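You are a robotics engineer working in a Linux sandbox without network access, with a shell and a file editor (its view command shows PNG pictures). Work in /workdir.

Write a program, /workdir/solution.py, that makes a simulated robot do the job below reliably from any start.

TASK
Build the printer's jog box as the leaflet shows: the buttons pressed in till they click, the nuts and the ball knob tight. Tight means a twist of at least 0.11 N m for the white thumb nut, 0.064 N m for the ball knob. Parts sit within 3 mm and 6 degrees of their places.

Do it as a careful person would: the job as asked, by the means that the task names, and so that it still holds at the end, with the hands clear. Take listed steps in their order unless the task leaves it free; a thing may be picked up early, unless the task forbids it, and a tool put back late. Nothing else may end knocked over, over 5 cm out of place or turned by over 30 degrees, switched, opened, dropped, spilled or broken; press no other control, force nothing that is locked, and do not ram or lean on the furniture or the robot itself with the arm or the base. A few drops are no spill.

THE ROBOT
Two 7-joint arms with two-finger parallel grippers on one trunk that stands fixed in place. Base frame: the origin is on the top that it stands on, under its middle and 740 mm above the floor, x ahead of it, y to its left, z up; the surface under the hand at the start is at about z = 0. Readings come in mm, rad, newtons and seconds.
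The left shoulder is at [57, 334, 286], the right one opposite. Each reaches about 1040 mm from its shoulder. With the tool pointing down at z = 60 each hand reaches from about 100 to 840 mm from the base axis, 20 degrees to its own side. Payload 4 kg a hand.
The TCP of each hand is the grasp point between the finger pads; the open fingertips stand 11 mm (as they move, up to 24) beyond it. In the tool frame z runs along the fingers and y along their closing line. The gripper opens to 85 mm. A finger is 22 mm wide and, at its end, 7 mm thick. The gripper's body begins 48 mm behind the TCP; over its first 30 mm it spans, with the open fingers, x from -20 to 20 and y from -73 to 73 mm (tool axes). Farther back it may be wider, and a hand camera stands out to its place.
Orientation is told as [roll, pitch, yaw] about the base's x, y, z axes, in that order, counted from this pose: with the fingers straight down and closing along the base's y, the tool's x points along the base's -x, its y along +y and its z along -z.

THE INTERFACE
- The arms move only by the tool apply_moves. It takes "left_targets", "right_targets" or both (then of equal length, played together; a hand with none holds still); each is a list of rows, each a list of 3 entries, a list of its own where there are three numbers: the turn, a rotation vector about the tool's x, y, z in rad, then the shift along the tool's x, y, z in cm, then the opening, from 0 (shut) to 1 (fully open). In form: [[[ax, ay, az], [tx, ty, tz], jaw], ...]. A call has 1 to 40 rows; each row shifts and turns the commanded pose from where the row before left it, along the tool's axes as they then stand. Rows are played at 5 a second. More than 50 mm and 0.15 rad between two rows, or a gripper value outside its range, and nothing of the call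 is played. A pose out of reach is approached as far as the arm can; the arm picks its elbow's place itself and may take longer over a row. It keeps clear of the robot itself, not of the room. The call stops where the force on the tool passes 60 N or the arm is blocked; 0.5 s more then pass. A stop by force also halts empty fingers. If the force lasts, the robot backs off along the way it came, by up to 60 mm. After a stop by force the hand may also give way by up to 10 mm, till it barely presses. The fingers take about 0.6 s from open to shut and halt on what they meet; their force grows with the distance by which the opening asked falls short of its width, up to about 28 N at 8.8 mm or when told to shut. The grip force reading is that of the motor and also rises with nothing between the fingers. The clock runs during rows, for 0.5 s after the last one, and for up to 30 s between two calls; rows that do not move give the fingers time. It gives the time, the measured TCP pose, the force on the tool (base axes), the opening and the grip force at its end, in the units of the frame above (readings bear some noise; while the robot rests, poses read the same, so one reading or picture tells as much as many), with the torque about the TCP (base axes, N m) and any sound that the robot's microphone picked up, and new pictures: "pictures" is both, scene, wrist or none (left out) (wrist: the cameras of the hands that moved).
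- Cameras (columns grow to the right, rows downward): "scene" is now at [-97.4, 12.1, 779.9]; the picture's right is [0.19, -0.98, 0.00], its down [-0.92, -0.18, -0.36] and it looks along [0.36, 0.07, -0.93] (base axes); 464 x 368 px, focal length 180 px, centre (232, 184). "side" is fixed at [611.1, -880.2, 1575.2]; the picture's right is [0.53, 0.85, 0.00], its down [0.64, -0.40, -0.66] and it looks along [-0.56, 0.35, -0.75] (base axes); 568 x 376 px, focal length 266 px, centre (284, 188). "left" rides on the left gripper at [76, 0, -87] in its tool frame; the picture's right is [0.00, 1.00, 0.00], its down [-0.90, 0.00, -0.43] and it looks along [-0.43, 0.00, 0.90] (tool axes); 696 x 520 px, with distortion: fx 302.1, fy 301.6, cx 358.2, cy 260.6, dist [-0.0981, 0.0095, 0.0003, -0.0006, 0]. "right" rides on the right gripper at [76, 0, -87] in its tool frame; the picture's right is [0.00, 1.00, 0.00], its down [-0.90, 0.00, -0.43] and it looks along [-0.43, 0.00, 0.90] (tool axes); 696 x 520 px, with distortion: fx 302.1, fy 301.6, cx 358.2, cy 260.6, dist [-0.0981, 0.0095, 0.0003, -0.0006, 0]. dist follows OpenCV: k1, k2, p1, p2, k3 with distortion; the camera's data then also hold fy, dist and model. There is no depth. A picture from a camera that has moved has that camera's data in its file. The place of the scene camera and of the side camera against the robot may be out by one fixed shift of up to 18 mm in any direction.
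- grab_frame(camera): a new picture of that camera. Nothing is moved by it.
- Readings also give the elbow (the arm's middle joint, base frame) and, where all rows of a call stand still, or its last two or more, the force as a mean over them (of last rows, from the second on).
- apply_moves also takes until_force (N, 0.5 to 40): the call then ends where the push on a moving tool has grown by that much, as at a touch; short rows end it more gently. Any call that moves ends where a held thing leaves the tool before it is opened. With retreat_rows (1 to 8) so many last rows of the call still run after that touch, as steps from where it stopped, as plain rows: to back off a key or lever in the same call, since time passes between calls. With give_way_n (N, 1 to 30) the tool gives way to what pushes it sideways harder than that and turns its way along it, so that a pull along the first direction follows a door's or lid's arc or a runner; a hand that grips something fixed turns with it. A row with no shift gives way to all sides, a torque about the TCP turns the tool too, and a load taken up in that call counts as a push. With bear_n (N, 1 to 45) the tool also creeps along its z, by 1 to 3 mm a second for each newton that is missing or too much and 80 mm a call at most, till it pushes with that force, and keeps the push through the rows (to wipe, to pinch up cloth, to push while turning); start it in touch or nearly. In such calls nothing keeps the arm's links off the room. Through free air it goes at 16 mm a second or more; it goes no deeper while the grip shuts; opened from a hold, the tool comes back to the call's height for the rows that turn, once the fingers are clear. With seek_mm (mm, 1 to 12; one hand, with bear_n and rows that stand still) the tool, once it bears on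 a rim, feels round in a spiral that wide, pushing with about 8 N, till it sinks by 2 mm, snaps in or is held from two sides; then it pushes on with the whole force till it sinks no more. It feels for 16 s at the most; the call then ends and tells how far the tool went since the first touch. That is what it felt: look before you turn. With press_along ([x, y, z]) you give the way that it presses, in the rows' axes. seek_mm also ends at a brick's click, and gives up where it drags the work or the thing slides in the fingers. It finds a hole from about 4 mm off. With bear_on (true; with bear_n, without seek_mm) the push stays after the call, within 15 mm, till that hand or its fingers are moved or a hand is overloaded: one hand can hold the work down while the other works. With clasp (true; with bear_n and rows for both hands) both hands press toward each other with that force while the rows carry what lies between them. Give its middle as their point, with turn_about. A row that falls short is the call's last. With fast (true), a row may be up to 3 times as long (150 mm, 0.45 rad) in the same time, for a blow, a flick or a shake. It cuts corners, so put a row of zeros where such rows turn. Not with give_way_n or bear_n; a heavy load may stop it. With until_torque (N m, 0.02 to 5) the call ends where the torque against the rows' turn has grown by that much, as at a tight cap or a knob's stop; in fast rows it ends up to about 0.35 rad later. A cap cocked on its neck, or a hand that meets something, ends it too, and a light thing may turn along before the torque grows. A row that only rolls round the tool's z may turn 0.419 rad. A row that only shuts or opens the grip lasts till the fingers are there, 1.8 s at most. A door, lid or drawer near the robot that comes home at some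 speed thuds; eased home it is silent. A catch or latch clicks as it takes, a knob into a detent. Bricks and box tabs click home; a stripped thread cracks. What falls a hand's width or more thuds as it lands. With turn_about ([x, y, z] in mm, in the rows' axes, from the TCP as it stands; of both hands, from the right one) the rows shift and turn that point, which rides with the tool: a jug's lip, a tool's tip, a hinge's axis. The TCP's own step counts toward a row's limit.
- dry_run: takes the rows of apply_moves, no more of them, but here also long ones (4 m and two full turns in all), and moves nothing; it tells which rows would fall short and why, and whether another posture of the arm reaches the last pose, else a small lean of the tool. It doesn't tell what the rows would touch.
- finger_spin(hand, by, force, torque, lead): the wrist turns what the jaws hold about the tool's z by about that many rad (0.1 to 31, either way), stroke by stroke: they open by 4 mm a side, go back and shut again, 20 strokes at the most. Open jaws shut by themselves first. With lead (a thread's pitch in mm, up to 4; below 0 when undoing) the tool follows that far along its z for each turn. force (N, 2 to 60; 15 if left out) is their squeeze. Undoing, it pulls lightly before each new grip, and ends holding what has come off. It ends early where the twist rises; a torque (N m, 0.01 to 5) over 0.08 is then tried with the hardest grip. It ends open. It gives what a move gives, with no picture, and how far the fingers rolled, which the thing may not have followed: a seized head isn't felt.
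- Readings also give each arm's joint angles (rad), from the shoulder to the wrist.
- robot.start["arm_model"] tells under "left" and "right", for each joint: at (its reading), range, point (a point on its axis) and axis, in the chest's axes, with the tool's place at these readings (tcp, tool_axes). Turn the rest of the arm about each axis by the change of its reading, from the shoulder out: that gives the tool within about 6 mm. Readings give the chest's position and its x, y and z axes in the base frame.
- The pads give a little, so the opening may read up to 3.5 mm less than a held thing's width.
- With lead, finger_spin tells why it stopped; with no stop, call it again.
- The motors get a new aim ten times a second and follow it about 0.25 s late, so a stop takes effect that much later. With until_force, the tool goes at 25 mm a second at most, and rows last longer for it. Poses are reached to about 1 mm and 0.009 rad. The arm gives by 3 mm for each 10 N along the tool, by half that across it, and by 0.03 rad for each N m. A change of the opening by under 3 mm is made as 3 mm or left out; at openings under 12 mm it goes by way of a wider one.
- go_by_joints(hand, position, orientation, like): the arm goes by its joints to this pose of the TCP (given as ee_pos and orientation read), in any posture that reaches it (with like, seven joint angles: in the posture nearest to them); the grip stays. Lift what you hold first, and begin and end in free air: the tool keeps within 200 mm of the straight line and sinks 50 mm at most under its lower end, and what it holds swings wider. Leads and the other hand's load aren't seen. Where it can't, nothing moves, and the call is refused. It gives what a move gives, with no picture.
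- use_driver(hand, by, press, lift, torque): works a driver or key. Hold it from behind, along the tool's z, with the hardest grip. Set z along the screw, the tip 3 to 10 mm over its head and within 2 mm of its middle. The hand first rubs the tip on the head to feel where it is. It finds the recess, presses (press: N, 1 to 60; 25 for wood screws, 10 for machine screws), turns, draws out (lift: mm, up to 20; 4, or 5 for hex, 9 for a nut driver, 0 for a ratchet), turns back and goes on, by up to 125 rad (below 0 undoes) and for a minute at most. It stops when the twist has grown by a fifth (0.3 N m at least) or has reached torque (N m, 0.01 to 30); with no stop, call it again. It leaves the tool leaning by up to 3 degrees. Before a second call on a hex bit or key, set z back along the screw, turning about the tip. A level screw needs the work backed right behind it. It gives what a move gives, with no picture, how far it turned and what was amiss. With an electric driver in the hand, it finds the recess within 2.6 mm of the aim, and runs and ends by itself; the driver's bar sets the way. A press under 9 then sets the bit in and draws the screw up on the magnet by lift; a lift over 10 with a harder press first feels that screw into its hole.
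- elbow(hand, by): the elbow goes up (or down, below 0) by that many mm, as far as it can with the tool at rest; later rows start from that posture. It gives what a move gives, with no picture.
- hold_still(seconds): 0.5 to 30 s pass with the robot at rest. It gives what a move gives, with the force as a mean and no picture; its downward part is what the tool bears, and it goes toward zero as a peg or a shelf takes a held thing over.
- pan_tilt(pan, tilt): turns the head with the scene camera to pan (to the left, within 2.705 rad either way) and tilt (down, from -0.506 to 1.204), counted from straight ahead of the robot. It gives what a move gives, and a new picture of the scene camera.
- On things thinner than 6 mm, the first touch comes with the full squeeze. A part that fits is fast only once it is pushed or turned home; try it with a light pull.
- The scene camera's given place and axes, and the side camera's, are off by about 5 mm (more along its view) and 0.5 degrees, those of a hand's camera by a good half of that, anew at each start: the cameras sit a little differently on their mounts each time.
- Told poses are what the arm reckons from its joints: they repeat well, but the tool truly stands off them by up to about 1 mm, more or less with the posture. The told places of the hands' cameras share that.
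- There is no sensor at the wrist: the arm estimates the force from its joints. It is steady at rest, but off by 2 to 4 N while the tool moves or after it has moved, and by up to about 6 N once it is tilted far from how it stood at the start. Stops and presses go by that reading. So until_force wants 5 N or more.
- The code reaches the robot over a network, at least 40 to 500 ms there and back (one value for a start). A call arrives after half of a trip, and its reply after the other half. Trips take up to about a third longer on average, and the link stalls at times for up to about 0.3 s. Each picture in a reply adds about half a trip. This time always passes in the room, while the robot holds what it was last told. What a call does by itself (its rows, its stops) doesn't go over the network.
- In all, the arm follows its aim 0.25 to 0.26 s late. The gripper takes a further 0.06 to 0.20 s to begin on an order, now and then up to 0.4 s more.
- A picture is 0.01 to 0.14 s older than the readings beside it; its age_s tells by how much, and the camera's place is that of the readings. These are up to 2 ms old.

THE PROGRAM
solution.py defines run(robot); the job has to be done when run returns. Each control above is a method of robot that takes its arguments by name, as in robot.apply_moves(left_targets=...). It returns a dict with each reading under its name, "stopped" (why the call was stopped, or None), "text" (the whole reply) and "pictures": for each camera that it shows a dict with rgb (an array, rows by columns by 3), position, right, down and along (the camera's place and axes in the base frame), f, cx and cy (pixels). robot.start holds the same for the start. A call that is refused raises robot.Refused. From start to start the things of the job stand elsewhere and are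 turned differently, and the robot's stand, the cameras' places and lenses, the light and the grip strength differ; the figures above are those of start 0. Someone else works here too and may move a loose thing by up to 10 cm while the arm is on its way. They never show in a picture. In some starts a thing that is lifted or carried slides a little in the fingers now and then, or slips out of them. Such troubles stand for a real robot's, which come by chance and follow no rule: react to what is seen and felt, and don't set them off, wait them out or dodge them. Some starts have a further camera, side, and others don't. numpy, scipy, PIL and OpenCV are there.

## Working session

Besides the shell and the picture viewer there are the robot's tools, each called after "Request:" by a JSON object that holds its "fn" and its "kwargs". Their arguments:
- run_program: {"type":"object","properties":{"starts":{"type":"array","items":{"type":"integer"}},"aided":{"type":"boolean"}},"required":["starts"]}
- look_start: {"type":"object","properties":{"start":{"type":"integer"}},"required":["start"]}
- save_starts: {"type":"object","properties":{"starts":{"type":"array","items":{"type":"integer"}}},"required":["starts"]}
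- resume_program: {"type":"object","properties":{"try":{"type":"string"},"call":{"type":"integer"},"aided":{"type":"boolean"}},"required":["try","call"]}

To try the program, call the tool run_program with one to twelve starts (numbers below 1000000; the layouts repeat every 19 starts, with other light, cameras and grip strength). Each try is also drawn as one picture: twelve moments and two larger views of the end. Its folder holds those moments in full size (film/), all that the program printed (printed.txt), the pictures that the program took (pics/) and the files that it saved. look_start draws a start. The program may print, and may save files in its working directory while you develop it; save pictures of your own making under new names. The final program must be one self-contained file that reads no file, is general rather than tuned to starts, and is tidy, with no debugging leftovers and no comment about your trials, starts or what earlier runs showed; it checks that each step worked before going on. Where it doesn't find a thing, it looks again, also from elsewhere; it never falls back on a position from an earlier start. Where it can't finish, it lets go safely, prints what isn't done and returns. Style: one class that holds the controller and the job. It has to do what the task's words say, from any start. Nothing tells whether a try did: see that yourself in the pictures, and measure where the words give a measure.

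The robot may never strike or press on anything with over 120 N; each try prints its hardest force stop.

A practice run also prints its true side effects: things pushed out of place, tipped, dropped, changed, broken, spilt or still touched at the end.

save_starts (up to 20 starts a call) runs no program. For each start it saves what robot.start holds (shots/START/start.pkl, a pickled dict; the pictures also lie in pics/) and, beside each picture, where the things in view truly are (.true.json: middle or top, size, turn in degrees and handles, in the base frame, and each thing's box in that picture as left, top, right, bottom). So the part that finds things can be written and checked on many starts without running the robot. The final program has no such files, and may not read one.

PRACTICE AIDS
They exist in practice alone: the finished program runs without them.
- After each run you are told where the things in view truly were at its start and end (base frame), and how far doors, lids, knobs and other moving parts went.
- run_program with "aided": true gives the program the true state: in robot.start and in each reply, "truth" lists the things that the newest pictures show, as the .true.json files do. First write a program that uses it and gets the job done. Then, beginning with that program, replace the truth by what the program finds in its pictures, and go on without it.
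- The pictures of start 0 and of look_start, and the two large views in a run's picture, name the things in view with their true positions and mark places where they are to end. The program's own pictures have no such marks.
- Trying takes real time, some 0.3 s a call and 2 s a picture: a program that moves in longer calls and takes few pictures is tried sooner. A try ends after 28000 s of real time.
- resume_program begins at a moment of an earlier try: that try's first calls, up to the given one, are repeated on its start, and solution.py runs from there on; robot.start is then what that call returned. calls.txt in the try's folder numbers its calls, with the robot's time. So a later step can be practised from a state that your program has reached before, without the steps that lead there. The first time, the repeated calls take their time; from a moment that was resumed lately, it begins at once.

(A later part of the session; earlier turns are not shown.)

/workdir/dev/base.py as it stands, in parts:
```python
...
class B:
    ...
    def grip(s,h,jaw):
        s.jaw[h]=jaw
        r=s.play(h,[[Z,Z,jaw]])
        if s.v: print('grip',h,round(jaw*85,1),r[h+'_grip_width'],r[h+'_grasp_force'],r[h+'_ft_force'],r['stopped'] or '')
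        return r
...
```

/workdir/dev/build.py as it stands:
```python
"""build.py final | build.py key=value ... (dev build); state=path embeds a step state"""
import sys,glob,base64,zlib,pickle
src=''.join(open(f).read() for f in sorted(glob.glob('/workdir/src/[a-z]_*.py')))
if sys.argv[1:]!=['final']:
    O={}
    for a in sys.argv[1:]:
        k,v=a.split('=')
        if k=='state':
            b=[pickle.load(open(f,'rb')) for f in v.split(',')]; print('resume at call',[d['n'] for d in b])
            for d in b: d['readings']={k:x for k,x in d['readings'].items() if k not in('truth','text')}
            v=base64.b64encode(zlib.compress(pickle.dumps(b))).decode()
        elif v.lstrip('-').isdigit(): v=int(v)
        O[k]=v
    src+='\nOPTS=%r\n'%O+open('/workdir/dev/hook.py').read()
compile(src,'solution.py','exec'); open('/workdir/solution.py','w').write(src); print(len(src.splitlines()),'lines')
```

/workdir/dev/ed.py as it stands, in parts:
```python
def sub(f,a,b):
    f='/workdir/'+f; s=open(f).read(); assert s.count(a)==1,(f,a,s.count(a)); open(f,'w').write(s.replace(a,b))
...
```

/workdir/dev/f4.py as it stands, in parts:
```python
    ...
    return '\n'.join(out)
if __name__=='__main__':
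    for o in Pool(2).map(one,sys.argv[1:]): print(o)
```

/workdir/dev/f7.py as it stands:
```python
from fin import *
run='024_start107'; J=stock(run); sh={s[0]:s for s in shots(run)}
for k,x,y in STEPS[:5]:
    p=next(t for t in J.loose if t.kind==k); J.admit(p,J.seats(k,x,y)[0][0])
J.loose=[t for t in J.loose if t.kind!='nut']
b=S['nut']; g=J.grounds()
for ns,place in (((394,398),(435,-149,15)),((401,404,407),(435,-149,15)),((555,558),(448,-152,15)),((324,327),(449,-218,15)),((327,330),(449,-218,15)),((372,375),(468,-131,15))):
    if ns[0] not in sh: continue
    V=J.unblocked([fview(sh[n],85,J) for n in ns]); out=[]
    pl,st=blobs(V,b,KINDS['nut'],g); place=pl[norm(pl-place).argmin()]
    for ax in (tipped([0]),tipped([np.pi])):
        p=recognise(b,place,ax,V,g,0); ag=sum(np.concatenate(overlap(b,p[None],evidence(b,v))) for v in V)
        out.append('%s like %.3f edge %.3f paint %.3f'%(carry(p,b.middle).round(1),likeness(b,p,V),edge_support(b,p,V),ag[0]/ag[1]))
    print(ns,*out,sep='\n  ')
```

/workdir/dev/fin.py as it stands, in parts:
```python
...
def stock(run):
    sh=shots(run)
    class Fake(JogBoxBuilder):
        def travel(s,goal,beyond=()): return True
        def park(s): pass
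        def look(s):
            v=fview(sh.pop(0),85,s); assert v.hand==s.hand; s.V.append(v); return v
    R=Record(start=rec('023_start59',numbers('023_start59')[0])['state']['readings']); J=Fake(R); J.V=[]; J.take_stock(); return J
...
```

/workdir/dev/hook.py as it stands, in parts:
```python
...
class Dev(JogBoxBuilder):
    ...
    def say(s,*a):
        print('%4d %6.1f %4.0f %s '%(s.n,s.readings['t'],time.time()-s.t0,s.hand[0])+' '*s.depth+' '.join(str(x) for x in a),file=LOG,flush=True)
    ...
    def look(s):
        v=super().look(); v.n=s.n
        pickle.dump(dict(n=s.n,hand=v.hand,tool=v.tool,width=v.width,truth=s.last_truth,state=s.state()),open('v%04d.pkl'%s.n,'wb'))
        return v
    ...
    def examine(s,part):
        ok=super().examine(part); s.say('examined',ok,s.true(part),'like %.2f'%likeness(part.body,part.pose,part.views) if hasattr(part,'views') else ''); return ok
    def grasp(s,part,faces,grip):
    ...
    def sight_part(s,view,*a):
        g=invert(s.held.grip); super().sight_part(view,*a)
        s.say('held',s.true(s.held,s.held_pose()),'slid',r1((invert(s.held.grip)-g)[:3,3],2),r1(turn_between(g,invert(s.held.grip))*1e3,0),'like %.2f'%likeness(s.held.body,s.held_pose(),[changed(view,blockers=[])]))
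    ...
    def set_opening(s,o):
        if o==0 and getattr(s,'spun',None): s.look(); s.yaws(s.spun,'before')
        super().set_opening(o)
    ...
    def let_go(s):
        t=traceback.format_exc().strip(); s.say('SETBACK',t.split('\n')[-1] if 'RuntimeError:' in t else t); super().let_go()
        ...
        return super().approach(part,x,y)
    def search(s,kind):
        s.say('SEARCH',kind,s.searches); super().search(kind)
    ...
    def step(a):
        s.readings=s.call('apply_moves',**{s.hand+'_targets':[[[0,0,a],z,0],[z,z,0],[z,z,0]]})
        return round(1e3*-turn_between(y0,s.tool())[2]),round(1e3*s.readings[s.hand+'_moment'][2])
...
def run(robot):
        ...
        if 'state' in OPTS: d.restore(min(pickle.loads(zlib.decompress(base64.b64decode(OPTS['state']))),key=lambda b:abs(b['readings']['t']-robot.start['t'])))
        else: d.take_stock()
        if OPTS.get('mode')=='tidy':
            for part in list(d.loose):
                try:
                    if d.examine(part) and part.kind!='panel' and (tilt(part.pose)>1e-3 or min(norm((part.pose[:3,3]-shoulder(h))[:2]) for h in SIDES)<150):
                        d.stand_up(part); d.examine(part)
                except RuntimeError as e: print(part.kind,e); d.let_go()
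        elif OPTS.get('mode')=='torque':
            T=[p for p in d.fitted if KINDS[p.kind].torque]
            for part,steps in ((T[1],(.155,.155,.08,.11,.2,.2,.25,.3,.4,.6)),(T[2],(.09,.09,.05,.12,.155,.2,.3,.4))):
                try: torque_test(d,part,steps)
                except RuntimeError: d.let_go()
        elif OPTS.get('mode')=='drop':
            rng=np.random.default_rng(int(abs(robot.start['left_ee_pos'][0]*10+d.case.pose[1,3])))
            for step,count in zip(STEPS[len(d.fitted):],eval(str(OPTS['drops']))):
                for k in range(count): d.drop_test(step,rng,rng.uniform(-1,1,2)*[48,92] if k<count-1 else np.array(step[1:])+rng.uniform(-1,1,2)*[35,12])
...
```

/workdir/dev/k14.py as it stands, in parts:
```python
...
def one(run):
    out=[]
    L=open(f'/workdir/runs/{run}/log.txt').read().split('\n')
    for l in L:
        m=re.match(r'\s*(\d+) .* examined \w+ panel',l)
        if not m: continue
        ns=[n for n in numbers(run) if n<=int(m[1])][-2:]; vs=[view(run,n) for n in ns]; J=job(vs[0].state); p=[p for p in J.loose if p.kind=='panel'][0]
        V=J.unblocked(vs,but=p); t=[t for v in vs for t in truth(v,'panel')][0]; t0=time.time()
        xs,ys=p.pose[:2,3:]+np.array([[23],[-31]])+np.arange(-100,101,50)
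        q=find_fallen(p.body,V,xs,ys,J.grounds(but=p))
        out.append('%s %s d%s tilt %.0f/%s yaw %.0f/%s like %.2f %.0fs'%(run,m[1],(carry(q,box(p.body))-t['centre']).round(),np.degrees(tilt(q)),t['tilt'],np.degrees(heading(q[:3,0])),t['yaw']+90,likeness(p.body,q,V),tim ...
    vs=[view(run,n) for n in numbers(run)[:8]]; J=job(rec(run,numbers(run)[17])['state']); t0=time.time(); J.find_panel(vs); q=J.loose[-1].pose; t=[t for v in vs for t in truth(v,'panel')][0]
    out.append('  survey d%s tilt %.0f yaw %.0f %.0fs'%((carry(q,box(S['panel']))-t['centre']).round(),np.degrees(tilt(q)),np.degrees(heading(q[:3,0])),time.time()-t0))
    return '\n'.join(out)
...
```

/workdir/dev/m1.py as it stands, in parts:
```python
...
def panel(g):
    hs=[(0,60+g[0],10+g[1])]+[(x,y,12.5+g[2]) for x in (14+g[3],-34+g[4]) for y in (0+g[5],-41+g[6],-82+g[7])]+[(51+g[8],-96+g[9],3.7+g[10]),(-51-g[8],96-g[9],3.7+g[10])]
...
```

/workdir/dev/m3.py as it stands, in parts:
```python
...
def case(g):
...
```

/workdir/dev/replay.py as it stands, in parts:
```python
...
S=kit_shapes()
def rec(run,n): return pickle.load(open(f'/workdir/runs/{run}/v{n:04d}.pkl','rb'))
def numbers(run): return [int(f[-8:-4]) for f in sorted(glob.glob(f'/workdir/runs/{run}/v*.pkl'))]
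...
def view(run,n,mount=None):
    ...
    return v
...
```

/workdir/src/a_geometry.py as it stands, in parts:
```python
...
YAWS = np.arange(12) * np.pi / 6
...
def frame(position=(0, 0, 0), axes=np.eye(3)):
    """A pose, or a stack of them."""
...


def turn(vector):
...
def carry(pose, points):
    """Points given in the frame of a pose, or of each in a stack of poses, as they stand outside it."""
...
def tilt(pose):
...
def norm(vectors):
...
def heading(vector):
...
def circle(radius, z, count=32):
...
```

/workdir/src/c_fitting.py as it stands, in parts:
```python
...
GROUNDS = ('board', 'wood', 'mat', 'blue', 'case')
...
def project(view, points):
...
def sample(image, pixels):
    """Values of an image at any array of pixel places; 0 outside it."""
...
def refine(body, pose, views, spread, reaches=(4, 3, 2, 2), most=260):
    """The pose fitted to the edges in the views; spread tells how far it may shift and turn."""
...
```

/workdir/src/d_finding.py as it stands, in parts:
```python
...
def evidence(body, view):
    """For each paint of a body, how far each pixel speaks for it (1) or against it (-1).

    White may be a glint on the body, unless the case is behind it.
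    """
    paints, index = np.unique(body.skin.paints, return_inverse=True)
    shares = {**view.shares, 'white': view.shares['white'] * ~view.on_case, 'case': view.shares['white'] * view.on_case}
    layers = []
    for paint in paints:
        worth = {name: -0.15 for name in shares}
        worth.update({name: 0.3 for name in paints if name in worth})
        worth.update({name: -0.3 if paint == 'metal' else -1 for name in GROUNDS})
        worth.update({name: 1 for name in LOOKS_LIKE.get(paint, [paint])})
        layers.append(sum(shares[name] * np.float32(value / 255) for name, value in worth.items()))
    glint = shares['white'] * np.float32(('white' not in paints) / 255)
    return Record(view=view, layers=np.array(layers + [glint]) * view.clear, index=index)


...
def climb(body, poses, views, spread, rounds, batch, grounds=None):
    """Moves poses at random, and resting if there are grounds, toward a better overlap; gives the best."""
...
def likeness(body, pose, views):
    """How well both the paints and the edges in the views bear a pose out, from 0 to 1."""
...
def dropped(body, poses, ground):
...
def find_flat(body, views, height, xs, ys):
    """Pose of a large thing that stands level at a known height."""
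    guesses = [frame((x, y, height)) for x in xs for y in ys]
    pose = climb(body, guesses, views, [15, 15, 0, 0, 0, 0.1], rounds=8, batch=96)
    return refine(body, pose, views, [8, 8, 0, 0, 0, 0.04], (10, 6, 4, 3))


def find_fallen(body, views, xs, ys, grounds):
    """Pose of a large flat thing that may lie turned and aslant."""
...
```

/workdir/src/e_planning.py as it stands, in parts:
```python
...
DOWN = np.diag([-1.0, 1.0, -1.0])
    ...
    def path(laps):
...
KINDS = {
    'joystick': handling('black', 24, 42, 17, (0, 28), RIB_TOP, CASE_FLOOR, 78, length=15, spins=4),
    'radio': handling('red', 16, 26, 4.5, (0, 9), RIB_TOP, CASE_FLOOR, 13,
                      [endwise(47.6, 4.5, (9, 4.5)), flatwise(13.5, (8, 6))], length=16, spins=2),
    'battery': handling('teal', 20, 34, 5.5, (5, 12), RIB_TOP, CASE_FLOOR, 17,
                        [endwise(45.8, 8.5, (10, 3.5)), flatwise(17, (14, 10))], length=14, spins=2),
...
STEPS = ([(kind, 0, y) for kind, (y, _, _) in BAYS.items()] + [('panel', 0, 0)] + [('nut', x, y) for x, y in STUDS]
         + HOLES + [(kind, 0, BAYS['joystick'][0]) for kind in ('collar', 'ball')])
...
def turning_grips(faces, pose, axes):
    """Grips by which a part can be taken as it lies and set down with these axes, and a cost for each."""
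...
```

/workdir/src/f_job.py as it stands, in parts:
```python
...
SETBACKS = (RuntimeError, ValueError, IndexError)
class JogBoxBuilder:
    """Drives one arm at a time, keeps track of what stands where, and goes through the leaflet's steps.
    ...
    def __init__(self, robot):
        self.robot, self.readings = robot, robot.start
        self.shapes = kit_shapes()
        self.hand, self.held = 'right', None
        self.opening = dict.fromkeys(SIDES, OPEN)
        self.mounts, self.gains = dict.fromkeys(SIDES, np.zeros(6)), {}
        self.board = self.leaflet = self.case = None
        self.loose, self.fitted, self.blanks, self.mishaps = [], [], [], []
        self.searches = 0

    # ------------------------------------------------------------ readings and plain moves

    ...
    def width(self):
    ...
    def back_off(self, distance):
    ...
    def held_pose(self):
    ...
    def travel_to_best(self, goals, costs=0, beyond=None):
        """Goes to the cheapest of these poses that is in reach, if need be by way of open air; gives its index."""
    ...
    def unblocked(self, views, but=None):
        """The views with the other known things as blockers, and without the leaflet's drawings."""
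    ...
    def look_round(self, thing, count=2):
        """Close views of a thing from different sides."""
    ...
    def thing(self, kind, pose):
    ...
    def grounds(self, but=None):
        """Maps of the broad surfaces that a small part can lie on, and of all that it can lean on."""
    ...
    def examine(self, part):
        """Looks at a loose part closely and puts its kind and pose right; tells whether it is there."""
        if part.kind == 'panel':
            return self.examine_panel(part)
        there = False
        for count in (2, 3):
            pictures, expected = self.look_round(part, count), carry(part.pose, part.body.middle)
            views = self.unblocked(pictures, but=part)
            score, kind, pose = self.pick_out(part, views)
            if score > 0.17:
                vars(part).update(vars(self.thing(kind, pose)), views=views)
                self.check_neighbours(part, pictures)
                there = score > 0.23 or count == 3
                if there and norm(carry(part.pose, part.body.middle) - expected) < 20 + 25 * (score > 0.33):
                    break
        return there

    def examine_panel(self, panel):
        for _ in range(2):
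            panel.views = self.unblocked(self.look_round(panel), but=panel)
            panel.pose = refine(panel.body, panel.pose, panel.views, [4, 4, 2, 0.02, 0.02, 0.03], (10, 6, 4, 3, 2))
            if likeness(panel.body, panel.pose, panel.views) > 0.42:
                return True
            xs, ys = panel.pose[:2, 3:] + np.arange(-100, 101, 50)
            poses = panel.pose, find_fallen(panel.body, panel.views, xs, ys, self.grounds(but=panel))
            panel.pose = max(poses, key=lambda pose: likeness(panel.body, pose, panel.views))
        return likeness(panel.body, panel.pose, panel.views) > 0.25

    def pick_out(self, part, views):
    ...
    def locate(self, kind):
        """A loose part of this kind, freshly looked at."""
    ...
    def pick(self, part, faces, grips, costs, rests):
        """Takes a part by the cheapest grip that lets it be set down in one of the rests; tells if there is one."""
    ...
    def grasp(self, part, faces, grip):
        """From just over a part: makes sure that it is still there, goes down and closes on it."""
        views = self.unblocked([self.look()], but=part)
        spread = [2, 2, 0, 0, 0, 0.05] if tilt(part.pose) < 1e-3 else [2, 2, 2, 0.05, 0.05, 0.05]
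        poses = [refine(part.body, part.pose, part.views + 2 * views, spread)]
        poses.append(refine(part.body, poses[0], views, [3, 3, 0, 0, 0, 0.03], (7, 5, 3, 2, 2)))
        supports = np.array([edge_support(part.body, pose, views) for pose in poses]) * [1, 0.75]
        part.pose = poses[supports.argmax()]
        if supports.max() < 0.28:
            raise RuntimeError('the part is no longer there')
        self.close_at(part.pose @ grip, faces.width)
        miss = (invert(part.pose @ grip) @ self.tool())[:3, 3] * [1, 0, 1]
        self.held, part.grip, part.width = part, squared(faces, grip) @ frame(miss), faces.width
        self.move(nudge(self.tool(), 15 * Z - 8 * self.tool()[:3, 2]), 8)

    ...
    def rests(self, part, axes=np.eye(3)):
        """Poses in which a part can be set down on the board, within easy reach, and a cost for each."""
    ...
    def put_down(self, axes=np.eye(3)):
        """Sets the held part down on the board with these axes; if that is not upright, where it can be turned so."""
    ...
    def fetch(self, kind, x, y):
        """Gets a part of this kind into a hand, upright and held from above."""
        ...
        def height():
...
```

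```bash
cd /workdir/dev; cat > f8.py <<'E'
"""ring colour of nuts in recorded examine views"""
from fin import *
from multiprocessing import Pool
def yellowness(v,pose,r,z):
    px=project(v,carry(pose,circle(r,z))); c=sample(v.tones,px); ok=sample(v.clear,px)>0.9
    return np.median((c[:,2]/(c[:,0]+20))[ok]) if ok.sum()>10 else np.nan
def one(run):
    out=[]; ns=numbers(run)
    for l in open(f'/workdir/runs/{run}/log.txt'):
        if 'examined True nut' in l:
            n=int(l.split()[0]); i=ns.index(n)
            if i+1>=len(ns): continue
            st=rec(run,ns[i+1])['state']; c=eval(l[l.index('['):l.index(']')+1])
            P=[t for t in st['loose'] if t['kind']=='nut' and norm(t['pose'][:2,3]-c[:2])<10]
            if not P: continue
            p=P[0]['pose']; V=[view(run,m) for m in ns[i-1:i+1]]; b=S['nut']
            flip=p@frame((0,0,14.2),turn(np.pi*X)); flip=refine(b,flip,V,[2,2,1,0,0,0])
            out.append('%s %d tilt %.0f ring %s rim %s like %.2f flipped %.2f'%(run,n,np.degrees(tilt(p)),np.round([yellowness(v,p,4.8,14.2) for v in V],2),np.round([yellowness(v,p,8.5,13.6) for v in V],2),likeness(b,p,V),likeness(b,flip,V)))
    return '\n'.join(out)
if __name__=='__main__':
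    for o in Pool(2).map(one,[os.path.basename(r) for r in sorted(glob.glob('/workdir/runs/01[679]_*')+glob.glob('/workdir/runs/023_*'))]):
        if o: print(o)
E
timeout 400 python f8.py
```

```text
016_start41 252 tilt 90 ring [0.2  0.02] rim [0.16 0.02] like 0.27 flipped 0.25
016_start41 275 tilt 90 ring [0.07 0.26] rim [0.07 0.06] like 0.40 flipped 0.35
016_start41 294 tilt 0 ring [0.5  0.34] rim [0.02 0.01] like 0.30 flipped 0.15
016_start41 337 tilt 0 ring [0.39 0.41] rim [0.01 0.02] like 0.30 flipped 0.19
016_start45 242 tilt 90 ring [0.02 0.18] rim [0.04 0.13] like 0.30 flipped 0.21
016_start45 263 tilt 90 ring [0.25 0.03] rim [0.09 0.03] like 0.31 flipped 0.17
016_start45 282 tilt 0 ring [0.49 0.43] rim [0.05 0.02] like 0.28 flipped 0.14
016_start45 328 tilt 0 ring [0.49 0.37] rim [0.01 0.01] like 0.34 flipped 0.20
016_start50 242 tilt 46 ring [0.4 0.5] rim [0.04 0.04] like 0.33 flipped 0.23
016_start50 263 tilt 0 ring [0.47 0.38] rim [0.02 0.01] like 0.35 flipped 0.19
016_start50 322 tilt 0 ring [0.44 0.46] rim [0.01 0.01] like 0.32 flipped 0.17
016_start52 249 tilt 46 ring [0.29 0.27] rim [0.06 0.03] like 0.29 flipped 0.21
016_start52 272 tilt 0 ring [0.48 0.48] rim [0.03 0.02] like 0.32 flipped 0.16
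016_start52 318 tilt 0 ring [0.45 0.31] rim [0.02 0.02] like 0.30 flipped 0.16
017_start39 327 tilt 0 ring [0.46 0.38] rim [0.03 0.02] like 0.29 flipped 0.13
017_start39 377 tilt 0 ring [0.41 0.28] rim [0.03 0.03] like 0.25 flipped 0.12
017_start39 400 tilt 0 ring [0.37 0.27] rim [0.05 0.02] like 0.32 flipped 0.18
017_start44 213 tilt 0 ring [0.47 0.38] rim [0.02 0.02] like 0.30 flipped 0.16
017_start44 258 tilt 0 ring [0.39 0.32] rim [0.02 0.02] like 0.32 flipped 0.14
017_start47 224 tilt 0 ring [0.54 0.44] rim [0.03 0.02] like 0.27 flipped 0.17
017_start47 299 tilt 0 ring [0.48 0.44] rim [0.02 0.02] like 0.29 flipped 0.15
017_start49 265 tilt 0 ring [0.57 0.42] rim [ 0.05 -0.  ] like 0.29 flipped 0.18
017_start49 313 tilt 0 ring [0.56 0.44] rim [ 0.01 -0.  ] like 0.33 flipped 0.20
017_start51 258 tilt 0 ring [0.49 0.37] rim [0.02 0.02] like 0.33 flipped 0.18
017_start51 301 tilt 0 ring [0.5  0.33] rim [0.03 0.02] like 0.30 flipped 0.15
017_start54 261 tilt 0 ring [0.56 0.33] rim [0.02 0.01] like 0.34 flipped 0.20
017_start54 309 tilt 0 ring [0.52 0.36] rim [0.01 0.02] like 0.35 flipped 0.20
019_start57 227 tilt 0 ring [0.45 0.39] rim [0.04 0.  ] like 0.29 flipped 0.18
019_start57 271 tilt 0 ring [0.45 0.36] rim [0.01 0.  ] like 0.32 flipped 0.16
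019_start58 344 tilt 0 ring [0.49 0.43] rim [0.02 0.01] like 0.26 flipped 0.13
019_start58 396 tilt 15 ring [0.38 0.12] rim [0.03 0.03] like 0.32 flipped 0.27
019_start58 417 tilt 0 ring [0.43 0.45] rim [ 0.06 -0.  ] like 0.29 flipped 0.16
019_start58 448 tilt 0 ring [0.41 0.35] rim [0.02 0.01] like 0.30 flipped 0.10
019_start61 363 tilt 0 ring [0.12 0.43] rim [0.01 0.06] like 0.25 flipped 0.15
019_start61 408 tilt 0 ring [0.38 0.18] rim [0.02 0.01] like 0.29 flipped 0.20
019_start62 318 tilt 0 ring [0.47 0.41] rim [0.04 0.01] like 0.31 flipped 0.18
019_start62 368 tilt 0 ring [0.1  0.36] rim [0.01 0.01] like 0.29 flipped 0.20
019_start65 230 tilt 0 ring [0.53 0.39] rim [0.05 0.02] like 0.28 flipped 0.13
019_start65 280 tilt 0 ring [0.45 0.43] rim [0.02 0.02] like 0.35 flipped 0.15
019_start73 284 tilt 0 ring [0.5  0.32] rim [0.04 0.01] like 0.29 flipped 0.16
019_start73 341 tilt 0 ring [0.48 0.41] rim [0.02 0.01] like 0.29 flipped 0.13
019_start75 241 tilt 0 ring [0.38 0.26] rim [0.02 0.02] like 0.25 flipped 0.14
019_start75 293 tilt 0 ring [0.31 0.43] rim [0.03 0.02] like 0.27 flipped 0.16
023_start59 241 tilt 0 ring [0.5  0.38] rim [0.04 0.01] like 0.30 flipped 0.14
023_start59 288 tilt 0 ring [0.49 0.41] rim [0.02 0.01] like 0.30 flipped 0.17
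023_start59 308 tilt 0 ring [0.41 0.34] rim [0.03 0.03] like 0.29 flipped 0.12
023_start66 259 tilt 0 ring [0.5  0.34] rim [0.06 0.02] like 0.24 flipped 0.14
023_start66 279 tilt 0 ring [0.52 0.3 ] rim [0.08 0.02] like 0.26 flipped 0.14
023_start66 329 tilt 0 ring [0.15 0.37] rim [0.01 0.02] like 0.31 flipped 0.19
023_start67 273 tilt 0 ring [0.49 0.41] rim [0.02 0.02] like 0.30 flipped 0.17
023_start67 325 tilt 0 ring [0.48 0.4 ] rim [0.02 0.02] like 0.31 flipped 0.14
023_start68 290 tilt 0 ring [0.52 0.38] rim [0.04 0.01] like 0.25 flipped 0.15
023_start68 338 tilt 0 ring [0.29 0.46] rim [0.01 0.02] like 0.28 flipped 0.12
023_start70 248 tilt 0 ring [0.5  0.42] rim [0.02 0.  ] like 0.31 flipped 0.14
023_start70 297 tilt 0 ring [0.44 0.31] rim [0.01 0.01] like 0.22 flipped 0.13
023_start74 221 tilt 0 ring [0.47 0.28] rim [0.02 0.02] like 0.27 flipped 0.12
023_start74 274 tilt 0 ring [0.42 0.28] rim [0.01 0.02] like 0.28 flipped 0.12
```

```bash
cd /workdir/dev; cat ed.py; python - <<'E'
from ed import *
sub(D,"""    White may be a glint on the body, unless the case is behind it.
""","""    White may be a glint on the body, unless the case is behind it. Brass tells a nut's top from its underside.
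""")
sub(D,"""        worth.update({name: -0.3 if paint == 'metal' else -1 for name in GROUNDS})
""","""        against = GROUNDS + ('white',) * (paint == 'brass')
        worth.update(dict.fromkeys(against, -0.3 if paint == 'metal' else -1))
""")
sub(D,'''    """Pose of a large thing that stands level at a known height."""
    guesses = [frame((x, y, height)) for x in xs for y in ys]
    pose = climb(body, guesses, views, [15, 15, 0, 0, 0, 0.1], rounds=8, batch=96)
    return refine(body, pose, views, [8, 8, 0, 0, 0, 0.04], (10, 6, 4, 3))
''','''    """Pose of a large thing that stands level at a known height; each strip of the area is searched by itself."""
    poses = []
    for strip in np.array_split(xs, 4):
        guesses = [frame((x, y, height)) for x in strip for y in ys]
        pose = climb(body, guesses, views, [15, 15, 0, 0, 0, 0.1], rounds=8, batch=96)
        poses.append(refine(body, pose, views, [8, 8, 0, 0, 0, 0.04], (10, 6, 4, 3)))
    return max(poses, key=lambda pose: likeness(body, pose, views))
''')
sub(J,"""        self.searches = 0

    # ---""","""        self.close_views, self.searches = [], 0

    # ---""")
sub(J,"""                vars(part).update(vars(self.thing(kind, pose)), views=views)
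""","""                part.kind, part.body, part.pose, self.close_views = kind, self.shapes[kind], pose, views
""")
sub(J,"""            panel.views = self.unblocked(self.look_round(panel), but=panel)
            panel.pose = refine(panel.body, panel.pose, panel.views, [4, 4, 2, 0.02, 0.02, 0.03], (10, 6, 4, 3, 2))
            if likeness(panel.body, panel.pose, panel.views) > 0.42:
                return True
            xs, ys = panel.pose[:2, 3:] + np.arange(-100, 101, 50)
            poses = panel.pose, find_fallen(panel.body, panel.views, xs, ys, self.grounds(but=panel))
            panel.pose = max(poses, key=lambda pose: likeness(panel.body, pose, panel.views))
        return likeness(panel.body, panel.pose, panel.views) > 0.25
""","""            views = self.close_views = self.unblocked(self.look_round(panel), but=panel)
            panel.pose = refine(panel.body, panel.pose, views, [4, 4, 2, 0.02, 0.02, 0.03], (10, 6, 4, 3, 2))
            if likeness(panel.body, panel.pose, views) > 0.42:
                return True
            xs, ys = panel.pose[:2, 3:] + np.arange(-100, 101, 50)
            poses = panel.pose, find_fallen(panel.body, views, xs, ys, self.grounds(but=panel))
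            panel.pose = max(poses, key=lambda pose: likeness(panel.body, pose, views))
        return likeness(panel.body, panel.pose, self.close_views) > 0.25
""")
sub(J,"part.views + 2 * views","self.close_views + 2 * views")
sub('hook.py',"likeness(part.body,part.pose,part.views) if hasattr(part,'views') else ''","likeness(part.body,part.pose,s.close_views) if s.close_views else ''")
E
grep -n "\.views" ../src/*.py *.py | cut -c1-140; timeout 300 python f7.py
```

```text
def sub(f,a,b):
    f='/workdir/'+f; s=open(f).read(); assert s.count(a)==1,(f,a,s.count(a)); open(f,'w').write(s.replace(a,b))
A,B,C,D,P,J=('src/'+n for n in('a_geometry.py','b_parts.py','c_fitting.py','d_finding.py','e_planning.py','f_job.py'))
final_024.py:1368:            panel.views = self.unblocked(self.look_round(panel), but=panel)
final_024.py:1369:            panel.pose = refine(panel.body, panel.pose, panel.views, [4, 4, 2, 0.02, 0.02, 0.03], (10, 6, 4, 3, 2))
final_024.py:1370:            if likeness(panel.body, panel.pose, panel.views) > 0.42:
final_024.py:1373:            poses = panel.pose, find_fallen(panel.body, panel.views, xs, ys, self.grounds(but=panel))
final_024.py:1374:            panel.pose = max(poses, key=lambda pose: likeness(panel.body, pose, panel.views))
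final_024.py:1375:        return likeness(panel.body, panel.pose, panel.views) > 0.25
final_024.py:1456:        poses = [refine(part.body, part.pose, part.views + 2 * views, spread)]
g6.py:19:    part.pose,sc=study(b,how,pl,g,vs); part.kind=c[2]; part.body=b; part.views=vs
hook.py:60:        ok=super().examine(part); s.say('examined',ok,s.true(part),'like %.2f'%likeness(part.body,part.pose,part.views) if hasatt
k11.py:18:    return '%-3s %4d %-8s %s off %3.0f rel %-16s d %-14s tilt %3.0f/%3d like %.2f %s %.0fs %s'%(c[0][9:],c[2],part.kind,'T' if ok 
(394, 398)
  [ 435.7 -149.1   13.9] like 0.188 edge 0.441 paint 0.441
  [ 435.6 -149.1   14.7] like 0.306 edge 0.436 paint 0.726
(401, 404, 407)
  [ 435.7 -149.5   13.5] like 0.181 edge 0.429 paint 0.430
  [ 435.8 -149.5   14.3] like 0.306 edge 0.423 paint 0.739
(555, 558)
  [ 448.3 -152.7   14.1] like 0.176 edge 0.408 paint 0.446
  [ 448.6 -152.6   14.5] like 0.317 edge 0.427 paint 0.767
(327, 330)
  [ 449.1 -218.6   15.9] like 0.306 edge 0.480 paint 0.660
  [ 449.4 -217.6   15.2] like 0.169 edge 0.338 paint 0.518
(372, 375)
  [ 469.  -132.    15.9] like 0.295 edge 0.482 paint 0.634
  [ 468.9 -132.3   15.8] like 0.169 edge 0.354 paint 0.494Traceback (most recent call last):
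  File "<stdin>", line 47, in <module>
  File "/workdir/dev/ed.py", line 2, in sub
    f='/workdir/'+f; s=open(f).read(); assert s.count(a)==1,(f,a,s.count(a)); open(f,'w').write(s.replace(a,b))
                       ~~~~^^^
FileNotFoundError: [Errno 2] No such file or directory: '/workdir/hook.py'
```

```bash
cd /workdir/dev; cat > f9.py <<'E'
"""big things of take_stock over many runs"""
from fin import *
from multiprocessing import Pool
def one(run):
    t0=time.time()
    class Stop(Exception): pass
    lp=JogBoxBuilder.list_parts
    JogBoxBuilder.list_parts=lambda s,v:None
    try: J=stock(run)
    except Exception as e: return run+' '+repr(e)
    c=J.case.pose[:2,3]
    return '%s %.0fs case %s '%(run,time.time()-t0,c.round())+' '.join('%s %s %.0f'%(t.kind,(t.pose[:2,3]-c).round(),np.degrees(heading(t.pose[:3,0]))) for t in (J.board,J.leaflet,J.loose[0]))
if __name__=='__main__':
    for o in Pool(2).imap(one,[os.path.basename(r) for r in sorted(glob.glob('/workdir/runs/024_*')+glob.glob('/workdir/runs/023_*')+glob.glob('/workdir/runs/019_*'))]): print(o,flush=True)
E
timeout 560 python f9.py
```

```text
019_start57 19s case [340. 100.] board [-0.  1.] -0 leaflet [183.   9.] -1 panel [ 67. 245.] -0
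019_start58 19s case [340. 101.] board [ 0. -1.] -0 leaflet [191.  97.] 6 panel [ 67. 257.] -0
019_start59 18s case [341.  50.] board [2. 2.] -0 leaflet [180. -93.] 3 panel [ 71. 251.] 0
019_start61 19s case [342.  -1.] board [0. 2.] -0 leaflet [189.  44.] -2 panel [ 70. 253.] 0
019_start62 18s case [340. -50.] board [1. 0.] -0 leaflet [186.  -2.] 1 panel [ 65. 250.] -1
019_start65 19s case [340.   0.] board [1. 0.] -0 leaflet [183. -51.] 2 panel [ 67. 253.] -0
019_start73 18s case [290.  50.] board [-2. -2.] -0 leaflet [185.   8.] -3 panel [ 68. 251.] 0
019_start75 18s case [290.  50.] board [-1. -0.] -0 leaflet [186.  12.] -3 panel [ 65. 248.] 0
023_start59 19s case [341.  50.] board [1. 2.] -0 leaflet [180. -93.] 3 panel [ 65. 251.] 0
023_start60 19s case [341.  -0.] board [0. 2.] -0 leaflet [190. -12.] -1 panel [ 71. 252.] -0
023_start63 19s case [339.  -0.] board [0. 2.] -0 leaflet [181.  58.] -2 panel [ 70. 248.] -0
023_start64 19s case [289.  50.] board [1. 2.] -0 leaflet [189. -30.] 2 panel [ 67. 249.] 0
023_start66 18s case [340.  -0.] board [-0.  3.] -0 leaflet [190.  -9.] 2 panel [ 68. 250.] 0
023_start67 18s case [340. 101.] board [ 2. -1.] -0 leaflet [178.  27.] 3 panel [ 66. 256.] -0
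023_start68 18s case [340.   0.] board [-0. -2.] -0 leaflet [190.  32.] -1 panel [ 68. 248.] -0
023_start69 18s case [340.  -0.] board [0. 1.] -0 leaflet [195.  14.] -2 panel [ 67. 250.] 1
023_start70 18s case [340. 100.] board [1. 1.] -0 leaflet [196.   1.] -0 panel [ 66. 250.] -0
023_start71 18s case [339. 100.] board [-0.  0.] -0 leaflet [193.   8.] -1 panel [ 63. 249.] -0
023_start72 21s case [339. 100.] board [1. 0.] -0 leaflet [197.  29.] 2 panel [ 67. 250.] -0
023_start74 21s case [340.   0.] board [ 1. -2.] -0 leaflet [186.  45.] -3 panel [ 68. 249.] -0
024_start100 21s case [340. -50.] board [-0.  1.] -0 leaflet [184.  -2.] 1 panel [ 66. 254.] -1
024_start101 20s case [339.   0.] board [1. 2.] -0 leaflet [179.  58.] -2 panel [ 67. 247.] -0
024_start102 21s case [290.  50.] board [-1. -3.] -0 leaflet [191. -26.] 1 panel [ 64. 251.] 0
024_start103 20s case [339.  -1.] board [0. 2.] -0 leaflet [190. -46.] 2 panel [ 68. 249.] -0
024_start104 20s case [340.  -0.] board [0. 1.] -1 leaflet [189.  -9.] 2 panel [ 67. 247.] -0
024_start105 20s case [341. 101.] board [ 1. -2.] -0 leaflet [182.  28.] 3 panel [ 68. 249.] -0
024_start106 21s case [339.   1.] board [ 1. -1.] -0 leaflet [186.  34.] -1 panel [ 65. 248.] 0
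024_start107 21s case [340.  -0.] board [0. 3.] -0 leaflet [199.  15.] -0 panel [ 67. 249.] 0
024_start108 24s case [339.  99.] board [-0.  1.] -0 leaflet [196.   4.] 0 panel [ 66. 247.] 0
024_start109 23s case [340. 100.] board [2. 1.] -0 leaflet [189.   9.] -2 panel [ 67. 249.] -0
024_start110 23s case [339. 100.] board [1. 1.] -0 leaflet [193.  26.] 2 panel [ 67. 249.] -0
024_start111 23s case [290.  50.] board [-2.  1.] -0 leaflet [185.  10.] -3 panel [ 68. 251.] -0
```

```bash
cd /workdir/dev; python - <<'E'
from ed import *
sub('dev/hook.py',"likeness(part.body,part.pose,part.views) if hasattr(part,'views') else ''","likeness(part.body,part.pose,s.close_views) if s.close_views else ''")
sub('dev/hook.py',"""    def search(s,kind):""","""    def turn_to(s,kind,axes):
        part=s.locate(kind); how=KINDS[kind]
        part.pose=frame(part.pose[:3,3],turn(heading(part.pose[:3,2])*Z)@turn(tilt(part.pose)*Y))
        for faces in how.pinches:
            grips,costs=turning_grips(faces,part.pose,axes)
            if len(grips) and s.pick(part,faces,grips,costs,s.rests(part,axes)[0]): s.put_down(axes); s.say('TURNED',kind); return
        s.say('NOT TURNED',kind)
    def let_fall(s,step,angle,height):
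        part=s.fetch(*step); poses,costs=s.rests(part); spot=poses[costs.argmin(),:3,3]+height*Z
        s.travel_to_best(frame(spot,turn(np.outer(YAWS,Z))@turn(-angle*Y)@DOWN@part.grip[:3,:3].T)@part.grip)
        part.pose=dropped(part.body,s.held_pose(),s.grounds()[0]); s.held=None
        s.set_opening(s.width()+20); s.say('DROPPED',part.kind,angle,height); s.back_off(30)
    def search(s,kind):""")
sub('dev/hook.py',"""        elif OPTS.get('mode')=='torque':""","""        elif OPTS.get('mode')=='flip':
            rng=np.random.default_rng(int(abs(robot.start['left_ee_pos'][0]*10))); step={s[0]:s for s in STEPS}
            for kind in ('collar','nut'):
                try:
                    if kind=='nut': d.loose.remove([p for p in d.loose if p.kind=='nut'][-1])
                    d.fetch(*step[kind]); d.put_down()
                    d.turn_to(kind,turn(np.pi/2*Y)); d.turn_to(kind,turn(np.pi*Y)); d.say('RECOVER',kind)
                    d.fetch(*step[kind]); d.sight_part(d.look()); d.put_down()
                except SETBACKS: d.let_go()
            for angle,height in ((rng.uniform(0,.2),rng.uniform(40,100)),(rng.uniform(.3,.8),rng.uniform(20,50))):
                try: d.let_fall(step['ball'],angle,height)
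                except SETBACKS: d.let_go()
            d.locate('ball')
        elif OPTS.get('mode')=='torque':""")
E
cd ..; python dev/build.py mode=flip cap=800
```

```text
2060 lines
```

Request:
{"fn": "run_program", "kwargs": {"starts": [66,67,70,74], "aided": true}}

```text
start 66: the program ran to its end; ended at 470 s after 251 calls; force stops 0; side effects: none; picture: runs/025_start66/film.png
truly, at the start (base frame, mm): joystick unit middle [197.0, 279.0, 47.0], turned 62.0 degrees; battery block middle [253.0, 148.0, 17.0], turned 105.0 degrees; radio module middle [179.0, 368.0, 12.0], turned -101.0 degrees; button panel middle [407.0, 250.0, 33.0], turned -90.0 degrees; dust collar middle [572.0, -335.0, 6.0], turned -152.0 degrees; white thumb nut middle [433.0, -51.0, 15.0], turned -175.0 degrees; white thumb nut middle [421.0, -145.0, 15.0], turned -83.0 degrees; ball knob middle [421.0, -311.0, 23.0], turned 16.0 degrees; white push button middle [206.0, -133.0, 22.0], turned -85.0 degrees; green push button middle [326.0, -229.0, 22.0], turned -4.0 degrees; yellow push button middle [149.0, -172.0, 14.0], turned -119.0 degrees; black push button middle [263.0, -399.0, 13.0], turned 163.0 degrees; stop button middle [228.0, -279.0, 28.0], turned -64.0 degrees; jog box leaflet middle [623.0, -4.0, 133.0], turned -88.0 degrees; jog box case middle [340.0, 0.0, 36.0], turned -90.0 degrees; jog box parts board middle [340.0, 0.0, 10.0], turned -90.0 degrees
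truly, at the end (base frame, mm): joystick unit middle [197.0, 279.0, 47.0], turned 62.0 degrees; battery block middle [253.0, 148.0, 17.0], turned 105.0 degrees; radio module middle [178.0, 368.0, 12.0], turned -101.0 degrees; button panel middle [407.0, 250.0, 33.0], turned -90.0 degrees; dust collar middle [404.0, -219.0, 14.0], turned 41.0 degrees; white thumb nut middle [421.0, -145.0, 15.0], turned -83.0 degrees; ball knob middle [454.0, -335.0, 24.0], turned -161.0 degrees; white push button middle [206.0, -133.0, 22.0], turned -85.0 degrees; green push button middle [326.0, -229.0, 22.0], turned -4.0 degrees; yellow push button middle [149.0, -172.0, 14.0], turned -119.0 degrees; black push button middle [263.0, -399.0, 13.0], turned 163.0 degrees; black push button middle [123.0, -262.0, 14.0], turned 105.0 degrees; stop button middle [228.0, -279.0, 28.0], turned -64.0 degrees; yellow cloth middle [310.0, -631.0, 21.0], its own corners [[252.0, -695.0, 1.0], [227.0, -628.0, 1.0], [382.0, -640.0, 1.0], [358.0, -745.0, 2.0]], 24% lying open; purple filament reel middle [625.0, -712.0, 99.0], turned -40.0 degrees; printed cone middle [660.0, 580.0, 35.0], turned -90.0 degrees

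start 67: the program ran to its end; ended at 495 s after 245 calls; force stops 0; side effects: none; picture: runs/025_start67/film.png
truly, at the start (base frame, mm): joystick unit middle [119.0, 231.0, 39.0], turned -7.0 degrees; battery block middle [270.0, 305.0, 17.0], turned -141.0 degrees; radio module middle [232.0, 418.0, 15.0], turned 27.0 degrees; button panel middle [407.0, 350.0, 33.0], turned -90.0 degrees; dust collar middle [479.0, -148.0, 14.0], turned -160.0 degrees; white thumb nut middle [380.0, -79.0, 15.0], turned -164.0 degrees; white thumb nut middle [463.0, 31.0, 15.0], turned -12.0 degrees; ball knob middle [398.0, -209.0, 23.0], turned -22.0 degrees; white push button middle [197.0, -304.0, 14.0], turned -128.0 degrees; green push button middle [113.0, -174.0, 14.0], turned 138.0 degrees; yellow push button middle [274.0, -222.0, 22.0], turned 152.0 degrees; black push button middle [302.0, -295.0, 13.0], turned 156.0 degrees; black push button middle [95.0, -61.0, 14.0], turned -98.0 degrees; stop button middle [132.0, -258.0, 20.0], turned 172.0 degrees; jog box case middle [340.0, 100.0, 36.0], turned -90.0 degrees; jog box parts board middle [340.0, 100.0, 10.0], turned -90.0 degrees
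truly, at the end (base frame, mm): joystick unit middle [119.0, 231.0, 39.0], turned -7.0 degrees; battery block middle [270.0, 305.0, 17.0], turned -141.0 degrees; radio module middle [232.0, 418.0, 15.0], turned 28.0 degrees; button panel middle [407.0, 350.0, 33.0], turned -90.0 degrees; dust collar middle [297.0, -142.0, 14.0], turned 15.0 degrees; white thumb nut middle [380.0, -79.0, 15.0], turned -164.0 degrees; white thumb nut middle [463.0, 31.0, 15.0], turned -12.0 degrees; ball knob middle [426.0, -164.0, 24.0], turned 159.0 degrees; white push button middle [197.0, -304.0, 14.0], turned -128.0 degrees; green push button middle [113.0, -174.0, 14.0], turned 138.0 degrees; yellow push button middle [274.0, -222.0, 22.0], turned 152.0 degrees; black push button middle [302.0, -295.0, 13.0], turned 156.0 degrees; black push button middle [95.0, -61.0, 14.0], turned -98.0 degrees; stop button middle [132.0, -258.0, 20.0], turned 172.0 degrees; yellow cloth middle [309.0, -531.0, 21.0], its own corners [[252.0, -595.0, 1.0], [227.0, -528.0, 1.0], [382.0, -540.0, 1.0], [358.0, -645.0, 2.0]], 24% lying open; purple filament reel middle [625.0, -612.0, 99.0], turned -40.0 degrees

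start 70: the program ran to its end; ended at 554 s after 252 calls; force stops 0; side effects: none; picture: runs/025_start70/film.png
truly, at the start (base frame, mm): joystick unit middle [288.0, 399.0, 47.0], turned -170.0 degrees; battery block middle [171.0, 237.0, 13.0], turned 104.0 degrees; radio module middle [220.0, 457.0, 15.0], turned 54.0 degrees; button panel middle [407.0, 350.0, 33.0], turned -90.0 degrees; dust collar middle [470.0, -264.0, 14.0], turned 67.0 degrees; white thumb nut middle [463.0, 14.0, 15.0], turned -42.0 degrees; white thumb nut middle [499.0, -101.0, 7.0], turned -142.0 degrees; ball knob middle [370.0, -269.0, 23.0], turned -12.0 degrees; white push button middle [144.0, -227.0, 14.0], turned 49.0 degrees; green push button middle [318.0, -250.0, 22.0], turned -136.0 degrees; yellow push button middle [251.0, -158.0, 22.0], turned -159.0 degrees; black push button middle [335.0, -91.0, 22.0], turned -30.0 degrees; black push button middle [344.0, -168.0, 22.0], turned 67.0 degrees; stop button middle [236.0, -309.0, 14.0], turned -169.0 degrees; jog box case middle [340.0, 100.0, 36.0], turned -90.0 degrees; jog box leaflet middle [630.0, 100.0, 133.0], turned -90.0 degrees
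truly, at the end (base frame, mm): joystick unit middle [288.0, 399.0, 47.0], turned -170.0 degrees; battery block middle [171.0, 237.0, 13.0], turned 104.0 degrees; radio module middle [220.0, 457.0, 15.0], turned 54.0 degrees; button panel middle [407.0, 350.0, 33.0], turned -90.0 degrees; dust collar middle [449.0, -186.0, 14.0], turned -55.0 degrees; white thumb nut middle [463.0, 14.0, 15.0], turned -42.0 degrees; white thumb nut middle [499.0, -101.0, 7.0], turned -142.0 degrees; ball knob middle [436.0, -108.0, 24.0], turned -136.0 degrees; white push button middle [144.0, -227.0, 14.0], turned 49.0 degrees; green push button middle [318.0, -250.0, 22.0], turned -136.0 degrees; yellow push button middle [251.0, -158.0, 22.0], turned -159.0 degrees; black push button middle [335.0, -91.0, 22.0], turned -29.0 degrees; black push button middle [344.0, -168.0, 22.0], turned 67.0 degrees; stop button middle [236.0, -309.0, 14.0], turned -169.0 degrees; yellow cloth middle [309.0, -531.0, 21.0], its own corners [[252.0, -595.0, 1.0], [227.0, -528.0, 1.0], [382.0, -540.0, 1.0], [358.0, -645.0, 2.0]], 24% lying open; purple filament reel middle [625.0, -612.0, 99.0], turned -40.0 degrees

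start 74: the program ran to its end; ended at 393 s after 207 calls; force stops 0; side effects: none; picture: runs/025_start74/film.png
truly, at the start (base frame, mm): joystick unit middle [108.0, 149.0, 39.0], turned -161.0 degrees; battery block middle [280.0, 159.0, 17.0], turned -118.0 degrees; radio module middle [177.0, 357.0, 11.0], turned -31.0 degrees; button panel middle [407.0, 250.0, 33.0], turned -90.0 degrees; dust collar middle [518.0, -230.0, 6.0], turned -50.0 degrees; white thumb nut middle [430.0, -204.0, 15.0], turned 105.0 degrees; white thumb nut middle [480.0, -15.0, 15.0], turned 2.0 degrees; ball knob middle [451.0, -340.0, 23.0], turned 66.0 degrees; white push button middle [293.0, -179.0, 22.0], turned -71.0 degrees; green push button middle [50.0, -219.0, 14.0], turned 113.0 degrees; yellow push button middle [127.0, -156.0, 14.0], turned 156.0 degrees; black push button middle [268.0, -441.0, 14.0], turned 176.0 degrees; black push button middle [199.0, -355.0, 22.0], turned -164.0 degrees; stop button middle [340.0, -315.0, 28.0], turned -43.0 degrees; jog box case middle [340.0, 0.0, 36.0], turned -90.0 degrees; jog box parts board middle [340.0, 0.0, 10.0], turned -90.0 degrees
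truly, at the end (base frame, mm): joystick unit middle [108.0, 149.0, 39.0], turned -161.0 degrees; battery block middle [280.0, 159.0, 17.0], turned -118.0 degrees; radio module middle [176.0, 357.0, 11.0], turned -30.0 degrees; button panel middle [407.0, 250.0, 33.0], turned -90.0 degrees; dust collar middle [364.0, -238.0, 14.0], turned -134.0 degrees; white thumb nut middle [430.0, -204.0, 15.0], turned 105.0 degrees; ball knob middle [460.0, -244.0, 24.0], turned 62.0 degrees; white push button middle [293.0, -179.0, 22.0], turned -71.0 degrees; green push button middle [50.0, -219.0, 14.0], turned 113.0 degrees; yellow push button middle [127.0, -156.0, 14.0], turned 156.0 degrees; black push button middle [268.0, -441.0, 14.0], turned 176.0 degrees; black push button middle [199.0, -355.0, 22.0], turned -164.0 degrees; stop button middle [340.0, -315.0, 28.0], turned -43.0 degrees; yellow cloth middle [310.0, -631.0, 21.0], its own corners [[252.0, -695.0, 1.0], [227.0, -628.0, 1.0], [382.0, -640.0, 1.0], [358.0, -745.0, 2.0]], 24% lying open; purple filament reel middle [625.0, -712.0, 99.0], turned -40.0 degrees; yellow filament reel middle [630.0, -720.0, 33.0], turned -90.0 degrees
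```

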